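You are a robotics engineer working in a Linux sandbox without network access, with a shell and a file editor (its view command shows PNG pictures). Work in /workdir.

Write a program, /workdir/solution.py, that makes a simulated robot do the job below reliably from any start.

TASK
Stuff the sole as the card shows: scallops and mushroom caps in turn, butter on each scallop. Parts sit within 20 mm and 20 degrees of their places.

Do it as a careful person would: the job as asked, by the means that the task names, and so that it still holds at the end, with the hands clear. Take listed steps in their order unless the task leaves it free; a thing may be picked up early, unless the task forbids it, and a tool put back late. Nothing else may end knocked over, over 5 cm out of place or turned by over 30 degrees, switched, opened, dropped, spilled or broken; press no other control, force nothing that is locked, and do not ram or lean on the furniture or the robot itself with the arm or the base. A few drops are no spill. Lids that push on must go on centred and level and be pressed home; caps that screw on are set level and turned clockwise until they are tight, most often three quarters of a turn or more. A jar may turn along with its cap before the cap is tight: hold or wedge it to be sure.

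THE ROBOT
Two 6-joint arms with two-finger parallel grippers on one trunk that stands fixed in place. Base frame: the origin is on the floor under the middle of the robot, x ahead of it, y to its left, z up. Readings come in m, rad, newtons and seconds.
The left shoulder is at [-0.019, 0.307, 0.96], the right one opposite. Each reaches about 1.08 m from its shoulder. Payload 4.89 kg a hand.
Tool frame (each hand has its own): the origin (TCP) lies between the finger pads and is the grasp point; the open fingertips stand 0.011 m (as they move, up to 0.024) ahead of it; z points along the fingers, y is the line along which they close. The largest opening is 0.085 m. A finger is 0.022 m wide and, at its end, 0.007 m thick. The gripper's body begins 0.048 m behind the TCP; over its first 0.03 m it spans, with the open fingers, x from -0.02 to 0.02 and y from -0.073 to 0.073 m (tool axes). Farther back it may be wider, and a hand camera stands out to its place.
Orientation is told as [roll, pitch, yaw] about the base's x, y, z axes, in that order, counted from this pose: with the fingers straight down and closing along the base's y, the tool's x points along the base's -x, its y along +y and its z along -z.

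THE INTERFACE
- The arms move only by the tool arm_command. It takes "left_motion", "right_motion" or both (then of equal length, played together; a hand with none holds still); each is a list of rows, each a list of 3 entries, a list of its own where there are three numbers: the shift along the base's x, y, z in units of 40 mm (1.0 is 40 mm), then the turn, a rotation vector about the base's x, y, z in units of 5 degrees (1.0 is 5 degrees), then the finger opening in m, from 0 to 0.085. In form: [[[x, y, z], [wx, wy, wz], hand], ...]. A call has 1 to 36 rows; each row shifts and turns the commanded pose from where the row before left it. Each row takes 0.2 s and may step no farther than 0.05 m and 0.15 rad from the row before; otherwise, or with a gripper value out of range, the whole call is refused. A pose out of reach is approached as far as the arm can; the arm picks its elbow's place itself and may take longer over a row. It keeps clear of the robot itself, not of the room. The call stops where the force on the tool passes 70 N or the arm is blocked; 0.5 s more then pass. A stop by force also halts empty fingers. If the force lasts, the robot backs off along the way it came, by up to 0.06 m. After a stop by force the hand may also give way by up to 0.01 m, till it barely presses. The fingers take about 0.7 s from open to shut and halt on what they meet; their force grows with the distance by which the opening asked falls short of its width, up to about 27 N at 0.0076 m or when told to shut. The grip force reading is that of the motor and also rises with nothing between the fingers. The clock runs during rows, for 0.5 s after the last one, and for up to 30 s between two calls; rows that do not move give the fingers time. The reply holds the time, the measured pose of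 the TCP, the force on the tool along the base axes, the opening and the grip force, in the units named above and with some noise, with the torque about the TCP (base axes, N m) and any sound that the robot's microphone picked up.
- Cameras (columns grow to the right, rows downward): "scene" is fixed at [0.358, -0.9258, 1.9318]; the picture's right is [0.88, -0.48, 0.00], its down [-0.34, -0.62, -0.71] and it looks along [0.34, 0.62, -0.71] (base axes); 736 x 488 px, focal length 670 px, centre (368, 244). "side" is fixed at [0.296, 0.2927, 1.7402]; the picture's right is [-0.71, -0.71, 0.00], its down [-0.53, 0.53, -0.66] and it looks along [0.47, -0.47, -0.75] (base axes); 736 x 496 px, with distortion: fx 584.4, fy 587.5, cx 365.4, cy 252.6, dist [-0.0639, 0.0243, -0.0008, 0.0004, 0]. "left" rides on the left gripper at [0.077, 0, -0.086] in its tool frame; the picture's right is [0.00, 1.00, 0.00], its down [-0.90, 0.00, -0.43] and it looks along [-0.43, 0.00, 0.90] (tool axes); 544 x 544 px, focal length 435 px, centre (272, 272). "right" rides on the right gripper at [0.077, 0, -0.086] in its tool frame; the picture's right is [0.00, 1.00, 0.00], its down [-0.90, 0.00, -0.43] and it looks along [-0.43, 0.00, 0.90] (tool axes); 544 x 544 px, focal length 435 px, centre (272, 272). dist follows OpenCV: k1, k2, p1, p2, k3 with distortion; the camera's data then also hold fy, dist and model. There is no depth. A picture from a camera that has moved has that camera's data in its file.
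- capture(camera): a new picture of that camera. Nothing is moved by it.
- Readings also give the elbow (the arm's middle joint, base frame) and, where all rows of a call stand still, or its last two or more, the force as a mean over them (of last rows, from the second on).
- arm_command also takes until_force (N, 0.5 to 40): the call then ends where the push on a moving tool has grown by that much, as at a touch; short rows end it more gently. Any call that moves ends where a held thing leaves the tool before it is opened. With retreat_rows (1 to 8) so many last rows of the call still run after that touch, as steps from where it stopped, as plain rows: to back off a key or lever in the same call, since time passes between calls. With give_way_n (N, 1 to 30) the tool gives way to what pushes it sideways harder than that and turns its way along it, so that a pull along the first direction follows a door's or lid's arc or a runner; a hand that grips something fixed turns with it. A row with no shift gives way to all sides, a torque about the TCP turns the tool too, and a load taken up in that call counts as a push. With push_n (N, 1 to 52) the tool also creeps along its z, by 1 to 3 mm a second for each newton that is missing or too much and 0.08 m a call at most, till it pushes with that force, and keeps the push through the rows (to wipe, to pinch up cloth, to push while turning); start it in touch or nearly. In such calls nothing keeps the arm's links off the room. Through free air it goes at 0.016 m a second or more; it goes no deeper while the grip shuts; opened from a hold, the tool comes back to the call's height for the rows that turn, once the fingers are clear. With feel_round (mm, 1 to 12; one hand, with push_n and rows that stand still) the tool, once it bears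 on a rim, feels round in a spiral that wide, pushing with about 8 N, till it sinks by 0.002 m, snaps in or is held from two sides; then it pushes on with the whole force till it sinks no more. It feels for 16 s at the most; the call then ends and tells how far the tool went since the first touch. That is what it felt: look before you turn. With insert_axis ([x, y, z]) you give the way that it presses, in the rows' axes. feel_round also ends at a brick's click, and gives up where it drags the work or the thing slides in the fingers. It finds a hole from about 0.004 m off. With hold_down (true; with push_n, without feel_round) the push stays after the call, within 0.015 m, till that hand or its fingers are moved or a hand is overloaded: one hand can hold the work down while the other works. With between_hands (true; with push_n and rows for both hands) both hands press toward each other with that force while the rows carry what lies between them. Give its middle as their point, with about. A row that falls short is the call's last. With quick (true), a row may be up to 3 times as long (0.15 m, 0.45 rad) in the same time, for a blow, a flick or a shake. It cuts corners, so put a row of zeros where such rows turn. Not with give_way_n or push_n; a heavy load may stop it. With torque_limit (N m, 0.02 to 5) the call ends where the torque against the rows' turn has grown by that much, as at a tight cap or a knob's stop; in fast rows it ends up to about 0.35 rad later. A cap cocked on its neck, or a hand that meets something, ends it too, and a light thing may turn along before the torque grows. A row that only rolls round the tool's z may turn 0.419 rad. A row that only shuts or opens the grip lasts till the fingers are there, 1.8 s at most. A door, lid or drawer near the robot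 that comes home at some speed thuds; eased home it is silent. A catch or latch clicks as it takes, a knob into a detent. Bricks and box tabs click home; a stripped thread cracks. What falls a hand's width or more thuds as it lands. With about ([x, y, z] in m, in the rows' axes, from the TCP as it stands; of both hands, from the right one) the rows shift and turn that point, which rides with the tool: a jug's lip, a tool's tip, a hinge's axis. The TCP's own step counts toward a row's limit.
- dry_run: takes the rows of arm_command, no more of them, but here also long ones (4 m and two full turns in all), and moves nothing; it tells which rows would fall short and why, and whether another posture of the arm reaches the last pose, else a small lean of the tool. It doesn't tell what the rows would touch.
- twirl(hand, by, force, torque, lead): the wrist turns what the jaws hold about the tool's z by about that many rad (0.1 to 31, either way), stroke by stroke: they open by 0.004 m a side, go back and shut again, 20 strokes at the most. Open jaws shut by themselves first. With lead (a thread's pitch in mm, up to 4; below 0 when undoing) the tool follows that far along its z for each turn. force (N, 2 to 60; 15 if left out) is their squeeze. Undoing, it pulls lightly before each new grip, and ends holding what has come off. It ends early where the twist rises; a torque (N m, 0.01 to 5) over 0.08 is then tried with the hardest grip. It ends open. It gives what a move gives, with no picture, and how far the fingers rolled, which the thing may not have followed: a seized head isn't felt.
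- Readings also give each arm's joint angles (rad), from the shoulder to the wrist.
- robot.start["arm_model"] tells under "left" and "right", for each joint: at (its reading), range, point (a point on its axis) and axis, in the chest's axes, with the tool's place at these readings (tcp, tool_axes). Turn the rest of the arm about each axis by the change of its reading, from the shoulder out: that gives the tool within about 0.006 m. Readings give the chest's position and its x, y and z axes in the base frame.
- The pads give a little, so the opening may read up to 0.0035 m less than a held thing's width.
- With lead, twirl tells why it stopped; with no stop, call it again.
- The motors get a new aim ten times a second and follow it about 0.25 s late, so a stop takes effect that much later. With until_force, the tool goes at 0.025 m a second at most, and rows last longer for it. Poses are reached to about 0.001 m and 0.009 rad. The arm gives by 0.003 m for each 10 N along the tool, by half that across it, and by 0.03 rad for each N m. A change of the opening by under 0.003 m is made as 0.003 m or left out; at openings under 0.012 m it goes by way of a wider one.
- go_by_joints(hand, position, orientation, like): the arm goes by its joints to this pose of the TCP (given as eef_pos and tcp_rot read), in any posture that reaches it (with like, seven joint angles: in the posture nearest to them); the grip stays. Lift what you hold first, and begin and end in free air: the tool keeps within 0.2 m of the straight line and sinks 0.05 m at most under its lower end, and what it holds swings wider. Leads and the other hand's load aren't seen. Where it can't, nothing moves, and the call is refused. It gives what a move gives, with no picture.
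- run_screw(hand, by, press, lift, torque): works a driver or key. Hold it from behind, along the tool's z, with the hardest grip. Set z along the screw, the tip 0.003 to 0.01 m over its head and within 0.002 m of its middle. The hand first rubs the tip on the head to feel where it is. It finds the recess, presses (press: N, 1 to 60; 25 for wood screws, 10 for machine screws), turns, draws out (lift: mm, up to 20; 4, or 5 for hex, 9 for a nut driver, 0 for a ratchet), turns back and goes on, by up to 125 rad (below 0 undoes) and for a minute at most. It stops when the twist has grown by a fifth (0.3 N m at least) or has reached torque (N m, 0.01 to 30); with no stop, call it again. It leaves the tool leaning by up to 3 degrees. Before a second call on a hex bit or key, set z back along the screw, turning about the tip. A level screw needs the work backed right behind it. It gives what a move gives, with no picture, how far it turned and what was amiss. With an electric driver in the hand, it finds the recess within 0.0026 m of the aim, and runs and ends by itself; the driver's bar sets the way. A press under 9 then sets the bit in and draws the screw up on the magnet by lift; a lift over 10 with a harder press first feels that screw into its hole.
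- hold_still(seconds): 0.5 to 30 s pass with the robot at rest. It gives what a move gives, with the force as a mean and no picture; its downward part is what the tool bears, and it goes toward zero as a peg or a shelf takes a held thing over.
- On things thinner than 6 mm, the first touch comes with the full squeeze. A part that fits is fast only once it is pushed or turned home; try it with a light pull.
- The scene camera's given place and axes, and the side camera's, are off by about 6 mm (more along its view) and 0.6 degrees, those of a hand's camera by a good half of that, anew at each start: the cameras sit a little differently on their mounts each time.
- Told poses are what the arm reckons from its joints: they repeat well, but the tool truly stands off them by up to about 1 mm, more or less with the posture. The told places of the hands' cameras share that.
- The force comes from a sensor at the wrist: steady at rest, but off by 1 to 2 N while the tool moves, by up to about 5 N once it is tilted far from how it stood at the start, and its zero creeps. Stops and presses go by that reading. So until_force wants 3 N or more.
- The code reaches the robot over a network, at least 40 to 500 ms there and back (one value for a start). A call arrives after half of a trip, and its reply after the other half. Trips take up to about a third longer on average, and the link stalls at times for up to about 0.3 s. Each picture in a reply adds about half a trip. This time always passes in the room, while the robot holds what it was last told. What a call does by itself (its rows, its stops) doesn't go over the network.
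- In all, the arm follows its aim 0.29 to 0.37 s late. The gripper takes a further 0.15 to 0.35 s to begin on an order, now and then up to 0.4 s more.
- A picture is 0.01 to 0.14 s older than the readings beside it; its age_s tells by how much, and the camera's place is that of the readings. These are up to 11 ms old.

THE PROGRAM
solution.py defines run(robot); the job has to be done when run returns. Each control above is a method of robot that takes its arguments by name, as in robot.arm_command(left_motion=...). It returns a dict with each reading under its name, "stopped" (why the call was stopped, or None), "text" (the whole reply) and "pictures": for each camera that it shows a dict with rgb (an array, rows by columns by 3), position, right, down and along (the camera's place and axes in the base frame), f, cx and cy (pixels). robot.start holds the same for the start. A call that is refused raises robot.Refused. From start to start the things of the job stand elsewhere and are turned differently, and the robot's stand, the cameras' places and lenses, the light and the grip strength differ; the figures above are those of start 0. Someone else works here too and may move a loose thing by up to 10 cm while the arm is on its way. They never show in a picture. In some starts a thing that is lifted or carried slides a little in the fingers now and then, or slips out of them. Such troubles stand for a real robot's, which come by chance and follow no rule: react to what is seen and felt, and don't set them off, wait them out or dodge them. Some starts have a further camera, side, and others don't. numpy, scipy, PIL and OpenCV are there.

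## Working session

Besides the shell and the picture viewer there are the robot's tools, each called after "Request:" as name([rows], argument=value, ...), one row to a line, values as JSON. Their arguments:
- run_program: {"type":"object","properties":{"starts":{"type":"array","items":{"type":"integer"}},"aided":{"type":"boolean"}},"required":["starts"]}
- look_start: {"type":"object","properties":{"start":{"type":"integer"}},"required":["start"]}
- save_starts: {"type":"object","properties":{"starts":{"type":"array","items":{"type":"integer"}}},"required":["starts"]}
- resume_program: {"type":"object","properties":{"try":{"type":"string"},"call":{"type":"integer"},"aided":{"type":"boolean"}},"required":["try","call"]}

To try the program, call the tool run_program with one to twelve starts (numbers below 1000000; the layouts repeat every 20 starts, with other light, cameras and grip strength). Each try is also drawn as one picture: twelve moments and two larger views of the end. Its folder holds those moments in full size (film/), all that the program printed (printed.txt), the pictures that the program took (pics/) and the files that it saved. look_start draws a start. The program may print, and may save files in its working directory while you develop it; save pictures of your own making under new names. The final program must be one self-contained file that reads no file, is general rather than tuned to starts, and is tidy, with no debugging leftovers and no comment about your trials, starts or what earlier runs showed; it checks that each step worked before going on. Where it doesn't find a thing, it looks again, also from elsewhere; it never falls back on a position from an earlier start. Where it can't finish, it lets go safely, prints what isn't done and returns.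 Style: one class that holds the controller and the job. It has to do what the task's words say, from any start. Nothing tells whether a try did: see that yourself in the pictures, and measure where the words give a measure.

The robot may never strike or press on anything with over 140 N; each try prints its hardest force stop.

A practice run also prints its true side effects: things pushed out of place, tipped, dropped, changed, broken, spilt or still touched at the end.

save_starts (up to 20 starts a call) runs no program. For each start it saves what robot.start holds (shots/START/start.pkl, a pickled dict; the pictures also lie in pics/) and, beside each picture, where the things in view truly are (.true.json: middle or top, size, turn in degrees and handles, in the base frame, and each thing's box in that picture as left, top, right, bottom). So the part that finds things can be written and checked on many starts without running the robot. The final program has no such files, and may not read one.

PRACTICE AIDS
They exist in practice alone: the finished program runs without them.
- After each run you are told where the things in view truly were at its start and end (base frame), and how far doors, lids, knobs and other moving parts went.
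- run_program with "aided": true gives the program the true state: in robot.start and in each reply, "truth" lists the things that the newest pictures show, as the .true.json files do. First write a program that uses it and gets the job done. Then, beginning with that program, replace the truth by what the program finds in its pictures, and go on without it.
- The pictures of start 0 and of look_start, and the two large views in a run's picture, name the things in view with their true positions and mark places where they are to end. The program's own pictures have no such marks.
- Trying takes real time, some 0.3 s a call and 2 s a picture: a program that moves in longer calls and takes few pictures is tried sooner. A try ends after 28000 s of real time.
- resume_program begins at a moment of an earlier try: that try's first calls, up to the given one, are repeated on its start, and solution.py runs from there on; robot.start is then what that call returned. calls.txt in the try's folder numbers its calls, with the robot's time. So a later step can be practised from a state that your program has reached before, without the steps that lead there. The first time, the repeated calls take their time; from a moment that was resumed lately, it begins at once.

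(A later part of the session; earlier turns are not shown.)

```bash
        hand, part, pitch, yaw = plan.hand, plan.part, plan.pick.pitch, plan.pick.yaw
        across = np.array([-np.sin(yaw), np.cos(yaw), 0.0])
        width = self.span(part, across)
        doubt = 0.0 if part.settled else 0.0045
        opening = width + doubt + FINGER_PLAY

        def over(height):
            return self.grip_pose(np.r_[part.centre[:2], height], pitch, yaw, opening)

        planned, axis = part.centre, part.axis
        room = self.crowding(part, self.foot(part), np.array([yaw]))[0]
        hand.opening = opening
        self.travel(hand, over(self.foot(part)[2] + HOVER))
        if not self.check_part(hand, part):
            return False
        if (norm((part.centre - planned)[:2]) > 0.015 or abs(axis @ part.axis) < 0.95
                or self.crowding(part, self.foot(part), np.array([yaw]))[0] > room + 8):
            return False

        floor = self.foot(part)[2]
        self.move(hand, over(floor + 0.04), CARRY_STEP)
        touched = self.feel_down(hand, 0.034, WARY_STEP) or self.feel_down(hand, 0.012)
        felt = hand.aim[2] - over(0.0)[2]
        found = self.match(self.capture(hand), part.food, part.centre, [part.axis], 0.004)
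        blocked = felt > part.centre[2] - (0.006 if part.food is MUSHROOM else 0.001)
        if found and not blocked:
            if touched and abs(felt - floor) < 0.004:
                part.centre = part.centre + UP * (felt - floor)
            part.centre = self.at_height(found, part.centre[2])
            tips = max(self.foot(part)[2] + part.food.tip_height, felt + 0.0015)
            self.move(hand, self.grip_pose(np.r_[part.centre[:2], tips], pitch, yaw, width), CARRY_STEP)
            if self.grip(hand, part.food, width, doubt):
                pose = self.measured(hand.name)
                hand.load = Record(part=part, axis=part.axis @ self.tool_axes(pose),
                                   offset=(part.centre - pose[:3]) @ self.tool_axes(pose) * [1, 0, 1])
                return True
            self.set_fingers(hand, opening)
        print(f"No grip on the {part.food.name}; trying anew.")
        if found:
            part.bad_yaws.append(yaw)
        self.move(hand, over(floor + HOVER), CARRY_STEP)
        self.check_part(hand, part)
        return False

    def grip(self, hand, food, width, doubt):
        """Closes a little farther each time until the part is just held: it dents easily."""
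        for squeeze in np.r_[np.arange(-doubt, 0.0003 if doubt else 0, 0.0004),
                             np.arange(0.0007, 0.003, 0.0002)]:
            self.set_fingers(hand, width - squeeze + FINGER_STROKE)
            self.set_fingers(hand, width - squeeze)
            force = self.readings[hand.name + "_grasp_force"]
            if force > 0.1 or squeeze > 0:
                self.readings = self.robot.hold_still(seconds=0.5)
                if force + self.readings[hand.name + "_grasp_force"] >= 2 * food.hold:
                    return True
        return False

    def carry(self, plan, place):
        """Brings the held part over its spot, as that lies by now. False if it slips out."""
        hand, part, put = plan.hand, plan.part, plan.put
        if self.move(hand, self.raised(hand.aim, LIFT), CARRY_STEP / 2) and not self.still_holds(hand):
            return False
        for _ in range(8):
            pose = self.put_pose(hand, plan.spot + UP * (HOVER - 0.004), put.pitch, put.yaw)
            stopped = self.travel(hand, pose)
            picture = self.still_holds(hand)
            if not picture:
                return False
            if stopped:
                continue
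            if not plan.final:
                return True
            self.check_seat(hand, picture, part.food, place)
            planned, plan.spot = plan.spot, self.seat(part.food, place)
            if plan.spot is not None and norm(plan.spot - planned) + norm(hand.aim - pose) < 0.02:
                return True
            costs = self.put_costs(planned, put.pitch)
            put = plan.spot is not None and self.best_yaw(hand, part, plan.spot, put.pitch, costs)
            if not put:
                plan.spot, plan.final = self.free_rest(part), False
                put = plan.spot is not None and self.best_yaw(hand, part, plan.spot, plan.put.pitch, costs)
            if not put:
                break
        raise RuntimeError(f"found no way to set the {part.food.name} down")

    def set_down(self, hand, spot):
        """Lowers the held part until it stands, and lets go."""
        part = hand.load.part
        self.move(hand, self.put_pose(hand, spot + UP * 0.025, *hand.aim[4:]), CARRY_STEP)
        beyond = part.food.tip_height if spot[2] > self.sole[2] + 0.01 else 0.012
        if not self.feel_down(hand, 0.014, WARY_STEP):
            self.feel_down(hand, 0.011 + beyond)
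        self.let_go(hand)

    def let_go(self, hand):
        part, pose = hand.load.part, self.measured(hand.name)
        part.centre = pose[:3] + self.tool_axes(pose) @ hand.load.offset
        part.bad_yaws = []
        tipping = pose[4] > 0.3
        self.set_fingers(hand, hand.opening + (0.012 if tipping else 0.005))
        hand.load = None
        self.move(hand, self.raised(hand.aim, 0.025), CARRY_STEP / 2)
        hand.opening = part.food.width + 2 * FINGER_PLAY
        self.move(hand, self.raised(hand.aim, HOVER - 0.028), CARRY_STEP)
        if tipping:
            self.travel(hand, self.grip_pose(part.centre + UP * HOVER, 0.0, hand.aim[5], hand.opening))

    # ------------------------------------------------------------------- checks

    def still_holds(self, hand):
        """Sees how the part sits in the fingers. Gives the picture, or None if it is gone."""
        load, pose = hand.load, self.measured(hand.name)
        axes, picture = self.tool_axes(pose), self.capture(hand)
        load.part.centre = pose[:3] + axes @ load.offset
        found = self.match(picture, load.part.food, load.part.centre, [axes @ load.axis],
                           0.008, plane=axes.T[::2], least=0.6)
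        if found:
            load.offset = load.offset + ((found.centre - load.part.centre) * [1, 1, 0]) @ axes
            return picture
        forces = [self.robot.hold_still(seconds=0.5)[hand.name + "_grasp_force"] for _ in range(4)]
        if np.mean(forces) > 0.3:
            return picture
        print(f"The {load.part.food.name} slipped out of the fingers.")
        self.forget(load.part)
        hand.load = None
        return None

    def check_part(self, hand, part):
        """Measures a part and its neighbours from close above; forgets it if it is gone."""
        picture = self.capture(hand)
        for other in list(self.parts):
            if other is part:
                found = self.match(picture, part.food, part.centre, [UP] + LYING, 0.012)
                if found:
                    part.centre, part.axis = found.centre, found.axis
                else:
                    self.forget(part)
        return any(other is part for other in self.parts)

    def check_seat(self, hand, picture, food, place):
        """Makes sure that the sole, and for butter the scallop, lie where they did."""
        pose, quality = self.fit_sole(picture, self.sole, free_height=False)
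        kept = self.sole_contrast(picture, self.sole[None], 0.004)[0]
        if kept < 0.25 or (quality > kept + 0.15 and norm(pose[:2] - self.sole[:2]) > 0.006):
            print("The sole seems to have moved; looking at it again.")
            self.inspect(hand)
        elif food is BUTTER:
            scallop = self.occupant(SCALLOP, place)
            found = self.match(picture, SCALLOP, scallop.centre, [UP], 0.008, least=0.6)
            if found:
                scallop.centre = self.at_height(found, scallop.centre[2])
            else:
                self.inspect(hand)

    def inspect(self, hand=None):
        """Looks at the whole sole and at what lies on and around it."""
        for spot in [self.sole[:2]] * 2 + SWEEP:
            picture = self.look(spot, hand)
            if self.find_sole(picture):
                if norm(self.sole[:2] - spot) > 0.04:
                    picture = self.look(self.sole[:2], hand)
                    self.find_sole(picture)
                self.find_parts(picture)
                return
        raise RuntimeError("the sole is nowhere to be seen")

    def search(self, near=None):
        """Looks over the worktop, from the given point outward, until all is found."""
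        spots = SWEEP
        if near is not None:
            spots = [near[:2]] + sorted(SWEEP, key=lambda spot: norm(spot - near[:2]))
        for spot in spots:
            picture = self.look(spot)
            if self.sole is None:
                self.find_sole(picture)
            self.find_parts(picture)
            if self.sole is not None and len(self.parts) == len(RECIPE):
                return

    def forget(self, part):
        self.parts = [other for other in self.parts if other is not part]

    # ------------------------------------------------------------ finding parts

    def find_parts(self, picture):
        """Brings the list of parts up to date with an overview."""
        for part in list(self.parts):
            covered = any(norm(self.foot(other) - part.centre - UP * 0.01) < 0.012 for other in self.parts)
            if not covered and self.in_view(picture, part.centre, 30):
                if not self.match(picture, part.food, part.centre, [part.axis], 0.004, least=0.6):
                    self.forget(part)
        for axes, food in itertools.product(([UP], LYING[::2]), FOODS):
            wanted = food.count - sum(part.food is food for part in self.parts)
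            for found in self.sightings(picture, food, axes) if wanted else []:
                if wanted and all(part.food is not food or norm(self.at_height(found, part.centre[2])
                                  - part.centre) > 0.7 * food.width for part in self.parts):
                    wanted -= 1
                    self.parts.append(Record(food=food, centre=found.centre, axis=found.axis,
                                             bad_yaws=[], settled=self.on_tray(picture, found)))

    def sightings(self, picture, food, axes):
        """Everything in a picture that looks like this food, the best first."""
        level = WORKTOP + 0.015
        seeds = self.ground_grid(picture, level, food.width / 3)
        patch = seeds[:, None] + self.ring(8) * food.width / 6
        likeness = self.likeness(picture, food, patch).mean(-1)
        found = [self.match(picture, food, seeds[i], axes, food.width / 5)
                 for i in np.argsort(-likeness)[:240 // len(axes)] if likeness[i] > 0.25]
        return sorted((one for one in found if one and abs(one.centre[2] - level) < 0.07),
                      key=lambda one: -one.quality)

    def on_tray(self, picture, found):
        """Whether a part stands flat on the blue tray, so that its width is known."""
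        around = self.sample(picture.hue, self.project(picture, found.centre + self.ring(24) * 0.023))
        return bool(found.axis[2]) and np.mean(around.sum(-1) < -0.25) > 0.7

    def match(self, picture, food, guess, axes, spread, plane=None, least=0.8):
        """Fits a food's silhouette near a guess, for each of the axes; None if none fits."""
        fits = [self.fit_part(picture, food, guess, axis, spread, plane) for axis in axes]
        fits = [fit for fit in fits if fit and fit.edge > least and fit.colour > 0.25]
        return max(fits, key=lambda fit: fit.quality + 0.05 * fit.axis[2], default=None)

    def fit_part(self, picture, food, centre, axis, spread, plane):
        ray = centre - picture.eye
        pixels_per_mm = picture.f / norm(ray) / 1000

        def edge(centres, image, gap, softness):
            pixels = self.project(picture, centres[:, None] + rim)
            across, along = (norm(self.sample(image, pixels + gap * way)
                                  - self.sample(image, pixels - gap * way), axis=-1)
                             for way in (normals, normals[:, ::-1] * [1, -1]))
            return np.tanh(np.maximum(across - along, 0) / softness).mean(-1)

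        def colour(centres, scales=(0.4, 0.8)):
            points = np.concatenate([rim[::4] * scale for scale in scales])
            return self.likeness(picture, food, centres[:, None] + points).mean(-1)

        def rough(centres):
            return (edge(centres, picture.tones, max(2, 1.5 * pixels_per_mm), 0.15)
                    + 0.4 * colour(centres) - 0.2 * colour(centres, [1.25]))

        rim, normals = self.silhouette(picture, food, centre, axis)
        ways = LEVEL if plane is None else plane
        centre, score = self.climb(rough, centre, ways * 0.0015, 1, round(spread / 0.0015))
        if score < 0.55:
            return None
        steps = np.vstack([LEVEL, ray * 40]) if plane is None else plane * 1.5
        rim, normals = self.silhouette(picture, food, centre, axis)
        centre, _ = self.climb(lambda c: edge(c, picture.tones, max(1.5, 0.7 * pixels_per_mm), 0.3),
                               centre, steps * 0.0007, 2)
        centre, _ = self.climb(lambda c: edge(c, picture.rgb, 1, 40), centre, steps * 0.0003, 3)
        edges = edge(centre[None], picture.tones, 2, 0.1)[0]
        colours = colour(centre[None])[0]
        return Record(centre=centre, axis=axis, eye=picture.eye, edge=edges, colour=colours,
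                      quality=edge(centre[None], picture.rgb, 1.5, 25)[0] + 0.3 * colours)

    def silhouette(self, picture, food, centre, axis):
        """Points along a part's outline, from its middle, and their normals in the picture."""
        turn = Rotation.align_vectors([axis], [UP])[0]
        points = turn.apply(np.concatenate([self.ring(32) * r + UP * z for r, z in food.profile])) / 1000
        pixels = self.project(picture, centre + points)
        hull = cv2.convexHull(pixels.astype(np.float32), returnPoints=False)[:, 0]
        rim = self.spaced(points[hull], pixels[hull], 48)
        return rim, self.normals(self.project(picture, centre + rim))

    def likeness(self, picture, food, points):
        """How well the colour seen at these points suits a food, from 0 to 1."""
        off = self.sample(picture.hue, self.project(picture, points)) - food.hue
        plain, warm = food.hue_spread
        return np.exp(-(off[..., 0] - off[..., 1]) ** 2 / (4 * plain ** 2)
                      - off.sum(-1) ** 2 / (4 * plain ** 2 + 8 * warm ** 2))

    @staticmethod
    def span(part, way, axis=None):
        """A part's extent along a direction."""
        along = (part.axis if axis is None else axis) @ way
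        radii, heights = np.transpose(part.food.profile) / 1000
        round_share = radii * np.sqrt(abs(1 - along ** 2))
        return max(round_share + heights * along) + max(round_share - heights * along)

    def foot(self, part):
        return part.centre - UP * self.span(part, UP) / 2

    @staticmethod
    def at_height(found, height):
        """A sighting's middle, slid along its line of sight to a known height."""
        ray = found.centre - found.eye
        return found.eye + ray * (height - found.eye[2]) / ray[2]

    # --------------------------------------------------------- finding the sole

    def find_sole(self, picture):
        """Seeks the card's outline, pale on wood, anywhere in an overview."""
        spots = self.ground_grid(picture, WORKTOP + 0.03, 0.015)
        spots = spots[self.sample(picture.wood, self.project(picture, spots[:, None] + self.ring(8) * 0.035)).mean(-1) < 0.4]
        poses = np.array([[*spot, heading] for spot in spots for heading in np.radians(range(-180, 180, 10))])
        if not len(poses):
            return False
        scores = np.concatenate([self.sole_contrast(picture, some, 0.014, 32)
                                 for some in np.array_split(poses, 12)])
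        pose, quality = max((self.fit_sole(picture, poses[i]) for i in np.argsort(-scores)[:4]),
                            key=lambda fit: fit[1])
        if quality < 0.5:
            return False
        if self.sole is None or not any(self.occupant(*step) for step in RECIPE) or (
                norm(self.on_sole(pose, SOLE_OUTLINE)[:, :2] - self.on_sole(self.sole, SOLE_OUTLINE)[:, :2], axis=1).max() > 0.006):
            self.sole = pose
            self.find_rests(picture)
        return True

    def fit_sole(self, picture, pose, free_height=True):
        steps = np.diag([1.0, 1.0, 2.0, 7.0])[[0, 1, 2, 3] if free_height else [0, 1, 3]]
        for gap, step, rounds in ((0.008, 0.005, 2), (0.003, 0.002, 2), (0.0015, 0.0006, 2)):
            pose, _ = self.climb(lambda p, gap=gap: self.sole_contrast(picture, p, gap),
                                 pose, steps * step, rounds)
        return pose, self.sole_contrast(picture, pose[None], 0.004)[0]

    def sole_contrast(self, picture, poses, gap, count=128):
        """Per pose: how much more wood is seen just outside the outline than just inside."""
        outline = self.spaced(SOLE_OUTLINE, SOLE_OUTLINE, count)
        inside, outside = (self.on_sole(poses, outline + side * self.normals(outline)) for side in (gap, -gap))
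        seen = self.in_view(picture, outside, 2)
        contrast = (self.sample(picture.wood, self.project(picture, outside))
                    - self.sample(picture.wood, self.project(picture, inside)))
        enough = count * (0.8 if picture.eye[2] > WORKTOP + 0.27 else 0.15)
        return (contrast * seen).sum(-1) / np.maximum(seen.sum(-1), enough)

    def find_rests(self, picture):
        """Lists spots of bare board, preferring those near both arms."""
        spots = self.ground_grid(picture, self.sole[2] - POCKET_HEIGHT, 0.006)
        disc = np.concatenate([self.ring(24) * radius for radius in (0.015, 0.028, 0.04)])
        bare = self.sample(picture.wood, self.project(picture, spots[:, None] + disc)).mean(-1)
        far = np.max([norm((spots - hand.shoulder)[:, :2], axis=1) for hand in self.hands], axis=0)
        self.rests = [spots[i] for i in np.argsort(2 * far - bare) if bare[i] > 0.7 and far[i] < 0.96]

    @staticmethod
    def on_sole(pose, points):
        """Points of the card's drawing in the base frame, for one pose or many."""
        x, y, z, heading = np.moveaxis(pose, -1, 0)[..., None]
        cos, sin = np.cos(heading), np.sin(heading)
        along, aside = points.T
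        return np.stack([x + cos * along - sin * aside, y + sin * along + cos * aside, z + 0 * along], -1)

    # ----------------------------------------------------------------- pictures

    def look(self, spot, hand=None):
        """An overview of a spot of the worktop, from as nearly above as the arm can get."""
        target = np.r_[spot, WORKTOP]
        hand = hand or min(self.hands, key=lambda h: norm(target - h.shoulder) + 0.02 * h.parked)
        yaw = np.arctan2(*(target - hand.shoulder)[1::-1])
        for pitch in np.radians(range(16, -30, -3)):
            pose = np.r_[target, 0.0, pitch, yaw]
            pose[:3] -= self.tool_axes(pose) @ (CAMERA_PLACE + 0.4 * CAMERA_VIEW)
            if self.reaches(hand, pose, 0.025):
                break
        if not hand.load:
            hand.opening = WIDE_OPEN
        if self.travel(hand, pose):
            self.travel(hand, pose)
        return self.capture(hand)

    def capture(self, hand):
        """A picture of a hand's camera, with its true place and the maps made of it."""
        shot = self.robot.capture(camera=hand.name)["pictures"][hand.name]
        rgb = cv2.GaussianBlur(np.asarray(shot["rgb"], np.float32), (0, 0), 1.2)
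        logs = np.log(rgb + 4)
        hue = logs[..., :2] - logs[..., 1:]
        picture = Record(
            rgb=rgb, hue=hue, tones=np.dstack([logs.mean(-1), 2.7 * hue]),
            wood=np.clip((hue.sum(-1) - 0.2) / 0.25, 0, 1),
            eye=np.array(shot["position"]), axes=np.array([shot["right"], shot["down"], shot["along"]]),
            f=shot["f"], middle=np.array([shot["cx"], shot["cy"]]),
            opening=self.readings[hand.name + "_opening"])
        if picture.opening > WIDE_OPEN - 0.001:
            self.calibrate(hand, picture)
        picture.eye = picture.eye + hand.mount[:3] @ picture.axes
        picture.axes = Rotation.from_rotvec(UP * hand.mount[3]).as_matrix() @ picture.axes
        return picture

    def calibrate(self, hand, picture):
        """Learns the camera's shift and roll on its mount from the open fingers' edges."""
        pose = self.measured(hand.name)
        points, normals = [], []
        for side, (start, end) in itertools.product((1, -1), PAD_EDGES):
            edge = (np.linspace(start, end, 12) + [0, picture.opening / 2, 0]) * [1, side, 1]
            edge = pose[:3] + edge @ self.tool_axes(pose).T
            dx, dy = np.diff(self.project(picture, edge[[0, -1]]), axis=0)[0]
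            points.append((edge - picture.eye) @ picture.axes.T)
            normals += [side * np.array([dy, -dx]) / np.hypot(dx, dy)] * len(edge)
        points, normals = np.concatenate(points), np.array(normals)

        def contrast(mounts, image, gap):
            seen = points - mounts[:, None, :3]
            seen += mounts[:, None, 3:] * np.cross(UP, seen)
            pixels = seen[..., :2] / seen[..., 2:] * picture.f + picture.middle
            return np.tanh(self.sample(image, pixels + gap * normals)
                           - self.sample(image, pixels - gap * normals)).mean(-1)

        grey = picture.rgb.mean(-1) / 200
        shade = np.log(grey + 0.04) / 0.6
        steps = np.diag([0.001, 0.001, 0.0016, 0.008])
        mount, _ = self.climb(lambda m: contrast(m, shade, 5), np.zeros(4), steps[:3] * 1.4, 1, 8)
        mount, quality = self.climb(lambda m: contrast(m, shade, 3), mount, steps, 2)
        if quality > hand.mount_quality:
            hand.mount, _ = self.climb(lambda m: contrast(m, grey, 1), mount, steps * 0.3, 4)
            hand.mount_quality = quality

    @staticmethod
    def project(picture, points):
        seen = (points - picture.eye) @ picture.axes.T
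        return seen[..., :2] / np.maximum(seen[..., 2:], 0.01) * picture.f + picture.middle

    def in_view(self, picture, points, margin):
        """Whether points lie so many pixels inside the picture and clear of the fingers."""
        x, y = np.moveaxis(self.project(picture, points) - picture.middle, -1, 0)
        between = picture.f * (0.31 if picture.opening > 0.08 else 0.0)
        clear = (y < 0.12 * picture.f - margin) | (np.abs(x) < between - margin)
        return clear & (np.abs(x) < picture.middle[0] - margin) & (np.abs(y) < picture.middle[1] - margin)

    def ground_grid(self, picture, height, pitch):
        """The points of a level grid that a picture shows."""
        ticks = np.arange(-0.5, 0.5, pitch)
        x, y = np.meshgrid(picture.eye[0] + ticks, picture.eye[1] + ticks)
        points = np.c_[x.ravel(), y.ravel(), np.full(x.size, height)]
        return points[self.in_view(picture, points, 12)]

    @staticmethod
    def sample(image, pixels):
        """An image's values at pixel places given in an array of any shape."""
        flat = pixels.reshape(-1, 2).astype(np.float32) - 0.5
        table = np.resize(flat, (len(flat) // 1024 + 1, 1024, 2))
        values = cv2.remap(image, table, None, cv2.INTER_LINEAR, borderMode=cv2.BORDER_REPLICATE)
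        return values.reshape(-1, *image.shape[2:])[:len(flat)].reshape(pixels.shape[:-1] + image.shape[2:])

    @staticmethod
    def climb(score, start, steps, rounds, extent=2):
        """Maximises a score on a grid of the steps that is halved each round."""
        grid = np.array(list(itertools.product(range(-extent, extent + 1), repeat=len(steps)))) @ steps
        for level in range(rounds):
            trials = start + grid / 2 ** level
            scores = score(trials)
            start = trials[scores.argmax()]
        return start, scores.max()

    @staticmethod
    def ring(count):
        angles = np.arange(count) * 2 * np.pi / count
        return np.c_[np.cos(angles), np.sin(angles), np.zeros(count)]

    @staticmethod
    def spaced(points, trace, count):
        """Points of a closed line, evenly spaced along its trace."""
        lengths = np.r_[0, np.cumsum(norm(np.roll(trace, -1, 0) - trace, axis=1))]
        marks = np.arange(count) * lengths[-1] / count
        return np.transpose([np.interp(marks, lengths, np.r_[column, column[0]]) for column in points.T])

    @staticmethod
    def normals(trace):
        dx, dy = (np.roll(trace, -1, 0) - np.roll(trace, 1, 0)).T
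        return np.c_[dy, -dx] / np.hypot(dx, dy)[:, None]

    # --------------------------------------------------------------------- arms

    def describe_hand(self, name):
        model = self.robot.start["arm_model"][name]
        points, axes = np.array(model["point"]), np.array(model["axis"])
        return Record(
            name=name, aim=self.measured(name), opening=WIDE_OPEN, load=None, parked=False,
            mount=np.zeros(4), mount_quality=0.4,
            shoulder=points[0] + self.readings["chest position"],
            offset=(points[5] - points[0]) @ axes[1],
            length=sum(norm(np.cross(points[b] - points[a], axes[1])) for a, b in ((1, 3), (3, 4))),
            wrist=norm(np.cross(points[6] - points[5], axes[6])),
            tool=abs((model["tcp"] - points[5]) @ axes[6]))

    def reaches(self, hand, pose, slack=0.008):
        """Whether the arm gets to a pose with its elbow still a little bent."""
        fingers = self.tool_axes(pose)[:, 2]
        wrist = pose[:3] - hand.tool * fingers - hand.shoulder
        swing = np.arctan2(wrist[1], wrist[0]) - np.arcsin(hand.offset / max(norm(wrist[:2]), 0.2))
        hinge = np.array([-np.sin(swing), np.cos(swing), 0.0])
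        link = np.cross(fingers, hinge)
        return norm(wrist - hand.offset * hinge - hand.wrist * link / norm(link)) < hand.length - slack

    def measured(self, name):
        return np.r_[self.readings[name + "_eef_pos"], self.readings[name + "_tcp_rot"]]

    @staticmethod
    def tool_axes(pose):
        return Rotation.from_euler("xyz", pose[3:]).as_matrix() @ FINGERS_DOWN

    @staticmethod
    def raised(pose, height):
        return pose + np.r_[UP * height, 0, 0, 0]

    def grip_pose(self, spot, pitch, yaw, opening):
        """The pose at which the fingertips stand on both sides of a spot, at its height."""
        pose = np.r_[spot, 0.0, pitch, yaw]
        finger_length = np.sqrt(0.0575 ** 2 - (opening / 2 - 0.005) ** 2) - 0.0333
        pose[:3] += UP * 0.0075 * abs(np.sin(pitch)) - self.tool_axes(pose)[:, 2] * finger_length
        return pose

    def put_pose(self, hand, spot, pitch, yaw):
        """The pose at which the held part's lowest point is at a spot."""
        pose, load = np.r_[spot, 0.0, pitch, yaw], hand.load
        axes = self.tool_axes(pose)
        pose[:3] += UP * self.span(load.part, UP, axes @ load.axis) / 2 - axes @ load.offset
        return pose

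    def park(self, hand):
        if not hand.parked:
            self.glide(hand, np.r_[hand.shoulder + [0.45, 0.0, 0.2], 0, 0, 0])
            hand.parked = True

    def travel(self, hand, pose):
        """Goes to a pose, with the other arm out of the way. True if a load cut it short."""
        for other in self.hands:
            if other is not hand:
                self.park(other)
        hand.parked = False
        return self.glide(hand, pose)

    def glide(self, hand, pose):
        """Goes straight to a pose, but for an arch over the sole and its stuffing."""
        path = self.line(hand.aim, pose, CARRY_STEP if hand.load else FREE_STEP)
        if self.sole is not None:
            def away(point):
                return norm(path[:, :2] - point[:2], axis=1)
            arch = self.sole[2] + 0.075 - 0.3 * np.maximum(away(self.sole) - 0.13, 0)
            ramps = np.minimum(hand.aim[2] + away(hand.aim), pose[2] + away(pose))
            path[:, 2] = np.maximum(path[:, 2], np.minimum(arch, ramps))
        stopped = self.follow(hand, [*path, pose])
        if not stopped and norm(hand.aim[:3] - pose[:3]) > 0.01:
            stopped = self.move(hand, pose, CARRY_STEP)
        if stopped and not hand.load and norm(hand.aim[:3] - pose[:3]) > 0.01:
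            if "left the tool" not in stopped:
                raise RuntimeError(f"the {hand.name} arm was held up: {stopped}")
            return self.glide(hand, pose)
        return stopped

    def move(self, hand, pose, step):
        return self.follow(hand, [*self.line(hand.aim, pose, step), pose])

    def feel_down(self, hand, depth, step=FEEL_STEP):
        """Sinks by at most this depth. True if the hand touched something."""
        start = hand.aim
        stopped = self.follow(hand, self.line(start, self.raised(start, -depth), step),
                              until_force=TOUCH_FORCE)
        if stopped and "row's line" in stopped:
            hand.aim = self.raised(start, hand.aim[2] - start[2])
        return bool(stopped)

    def set_fingers(self, hand, opening):
        hand.opening = opening
        self.follow(hand, [hand.aim])

    @staticmethod
    def line(start, end, step):
        count = max(norm(end[:3] - start[:3]) / step, norm(end[3:] - start[3:]) / TURN_STEP)
        return np.linspace(start, end, int(count) + 2)[1:]

    def follow(self, hand, poses, **options):
        """Sends a hand through poses, one to a row. Gives why it was stopped, or None."""
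        rows = []
        for last, pose in zip([hand.aim, *poses], poses):
            turn = Rotation.from_matrix(self.tool_axes(pose) @ self.tool_axes(last).T)
            rows.append([((pose - last)[:3] / 0.04).tolist(),
                         (turn.as_rotvec(degrees=True) / 5).tolist(), float(hand.opening)])
        for first in range(0, len(rows), 36):
            self.readings = self.robot.arm_command(**{hand.name + "_motion": rows[first:first + 36]}, **options)
            hand.aim, reached = poses[:first + 36][-1], self.measured(hand.name)
            if self.readings["stopped"] or norm(reached[:3] - hand.aim[:3]) > 0.004:
                hand.aim = reached
                break
        return self.readings["stopped"]


def run(robot):
    SoleStuffer(robot).run()
EOF
cat > t1.py <<'EOF'
import sys,pickle,glob,time,numpy as np,cv2
import sol
from sol import *
from mont import mont
START=pickle.load(open('../shots/0/start.pkl','rb'))
FD={f.name:f for f in FOODS}
np.set_printoptions(precision=2,suppress=True,linewidth=200)
class Fake:
    start=START; Refused=ValueError
    def capture(s,camera): return {'pictures':{camera:s.p}}
def pics(d):
    r=Fake(); j=SoleStuffer(r)
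    for p in pickle.load(open(d+'/pics.pkl','rb')):
        if p['cam'] not in('left','right'): continue
        r.p=p; j.readings=p['st']; h=[h for h in j.hands if h.name==p['cam']][0]
        p['T']=[t for t in p.get('truth') or [] if t['name'] in FD]
        for t in p['T']: t['X']=np.r_[t['centre'][:2],np.mean(t['foot_top_z'])]
        yield j,h,p,(lambda:j.capture(h))
if __name__=='__main__':
    S={}
    for d in sorted(glob.glob('../runs/00[789]_*')):
        for j,h,p,cap in pics(d):
            tag=p['tag'].rstrip('01234567'); pic=cap()
            I=[int(p['tag'][-1])] if tag!=p['tag'] else range(8) if (tag,p['cam'])==('over','right') else [1,3,5,6,7] if tag=='final' else []
            for i in I:
                t=p['T'][i]; f=FD[t['name']]; X=t['X']
                u=j.project(pic,X)
                if u.min()<20 or u.max()>524 or tag in('near','lost'): continue
                ax=j.tool_axes(j.measured(h.name))
                if tag=='carry': r=j.match(pic,f,X+ax@(np.random.uniform(-1,1,3)*[.004,0,.004]),[UP],.008,plane=ax.T[::2],least=.6)
                elif tag=='down': r=j.match(pic,f,X+np.random.uniform(-1,1,3)*.002,[UP],.004,least=.5)
                else: r=j.match(pic,f,X+np.random.uniform(-1,1,3)*[.006,.006,.008],[UP]+LYING*(tag in('hover','placed','tipped')),.012)
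                if not r or not r.axis[2] or norm(j.at_height(r,X[2])-X)>.004: print(d,p['tag'],t['tilt'],r and (r.axis,(r.centre-X)*1000,r.edge)); continue
                S.setdefault((tag,f.name[0]),[]).append(np.r_[(j.at_height(r,X[2])-X)@ax[:,:2]*1000,(r.centre-X)[2]*1000,r.edge,r.colour])
    for k,v in sorted(S.items()): v=np.array(v); print(k,len(v),'mean',v.mean(0),'sd',v.std(0)[:3],'min',v.min(0)[3:])
EOF
time python3 t1.py
```

```text
../runs/007_start14 placed4 3 (array([-0.67,  0.74,  0.  ]), array([ 3.92, -3.78, -6.16]), np.float32(0.87635416))
../runs/007_start14 final 1 None
../runs/007_start6 placed0 1 (array([-0.81,  0.59,  0.  ]), array([ 1.59, -1.08, -2.23]), np.float32(0.8128834))
../runs/008_start128 hover7 0 (array([1., 0., 0.]), array([ 13.27,  -0.75, -20.28]), np.float32(0.883156))
../runs/008_start149 placed2 2 (array([-0.67,  0.74,  0.  ]), array([ 3.26, -4.47, -6.43]), np.float32(0.8020622))
../runs/008_start22 placed4 4 (array([-0.67,  0.74,  0.  ]), array([ 1.13, -0.52,  0.83]), np.float32(0.89381355))
../runs/008_start64 final 1 (array([0., 0., 1.]), array([-4.86,  7.38, 10.72]), np.float32(0.87323457))
../runs/008_start85 hover7 0 (array([1., 0., 0.]), array([ 10.67,  -0.75, -17.12]), np.float32(0.87588143))
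../runs/008_start85 final 1 None
../runs/009_start33 tipped0 90 (array([0.1 , 0.99, 0.  ]), array([-0.96, -0.24,  1.29]), np.float32(0.98037213))
../runs/009_start36 hover4 0 None
../runs/009_start36 down4 0 None
../runs/009_start36 hover0 0 None
../runs/009_start36 down0 0 None
../runs/009_start36 tipped0 90 (array([-0.1 ,  0.99,  0.  ]), array([-1.56,  0.52,  1.86]), np.float32(0.99955606))
('carry', 'b') 45 mean [ 0.56 -0.01 -1.96  0.9   0.6 ] sd [0.94 0.06 1.94] min [0.7  0.36]
('carry', 'm') 29 mean [1.61 0.   1.38 0.86 0.66] sd [1.07 0.07 2.61] min [0.69 0.39]
('carry', 's') 43 mean [ 1.06 -0.   -1.49  0.83  0.63] sd [0.71 0.03 1.62] min [0.65 0.26]
('down', 'b') 10 mean [ 0.02 -0.   -1.1   0.96  0.57] sd [0.47 0.35 0.6 ] min [0.8  0.32]
('down', 'm') 7 mean [0.51 0.12 3.33 0.99 0.66] sd [0.32 0.16 1.26] min [0.94 0.52]
('down', 's') 12 mean [0.28 0.02 0.58 0.96 0.65] sd [0.44 0.31 0.34] min [0.88 0.28]
('final', 'b') 34 mean [ 0.69  0.37 -4.79  1.    0.88] sd [1.01 0.96 4.11] min [1.   0.72]
('final', 'm') 21 mean [0.94 0.01 6.83 0.96 0.75] sd [1.08 0.77 3.96] min [0.81 0.55]
('hover', 'b') 59 mean [ 0.1  -0.01 -0.43  1.    0.85] sd [0.59 0.61 0.83] min [0.98 0.56]
('hover', 'm') 36 mean [0.85 0.01 5.3  0.99 0.77] sd [0.78 0.59 0.75] min [0.87 0.46]
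('hover', 's') 56 mean [0.47 0.02 1.86 1.   0.71] sd [0.75 0.57 0.67] min [0.91 0.25]
('over', 'b') 42 mean [ 0.13 -0.05 -1.1   1.    0.8 ] sd [1.27 1.52 4.78] min [1.   0.28]
('over', 'm') 28 mean [0.78 0.22 6.01 1.   0.82] sd [1.07 1.4  6.21] min [1.   0.47]
('over', 's') 42 mean [0.36 0.13 4.25 1.   0.74] sd [1.19 1.33 4.2 ] min [1.   0.32]
('placed', 'b') 45 mean [ 0.36  0.04 -1.89  1.    0.84] sd [0.71 0.49 0.87] min [1.  0.7]
('placed', 'm') 29 mean [ 1.17 -0.09  4.81  0.99  0.73] sd [0.82 0.56 0.81] min [0.89 0.55]
('placed', 's') 38 mean [ 0.69 -0.14  0.93  0.95  0.71] sd [0.72 0.59 0.93] min [0.88 0.38]
('tipped', 'b') 1 mean [ 0.27 -0.03 -2.56  1.    0.66] sd [0. 0. 0.] min [1.   0.66]
('tipped', 'm') 1 mean [1.   0.25 5.71 1.   0.93] sd [0. 0. 0.] min [1.   0.93]
real	0m35.572s
user	0m35.093s
sys	0m0.667s
```

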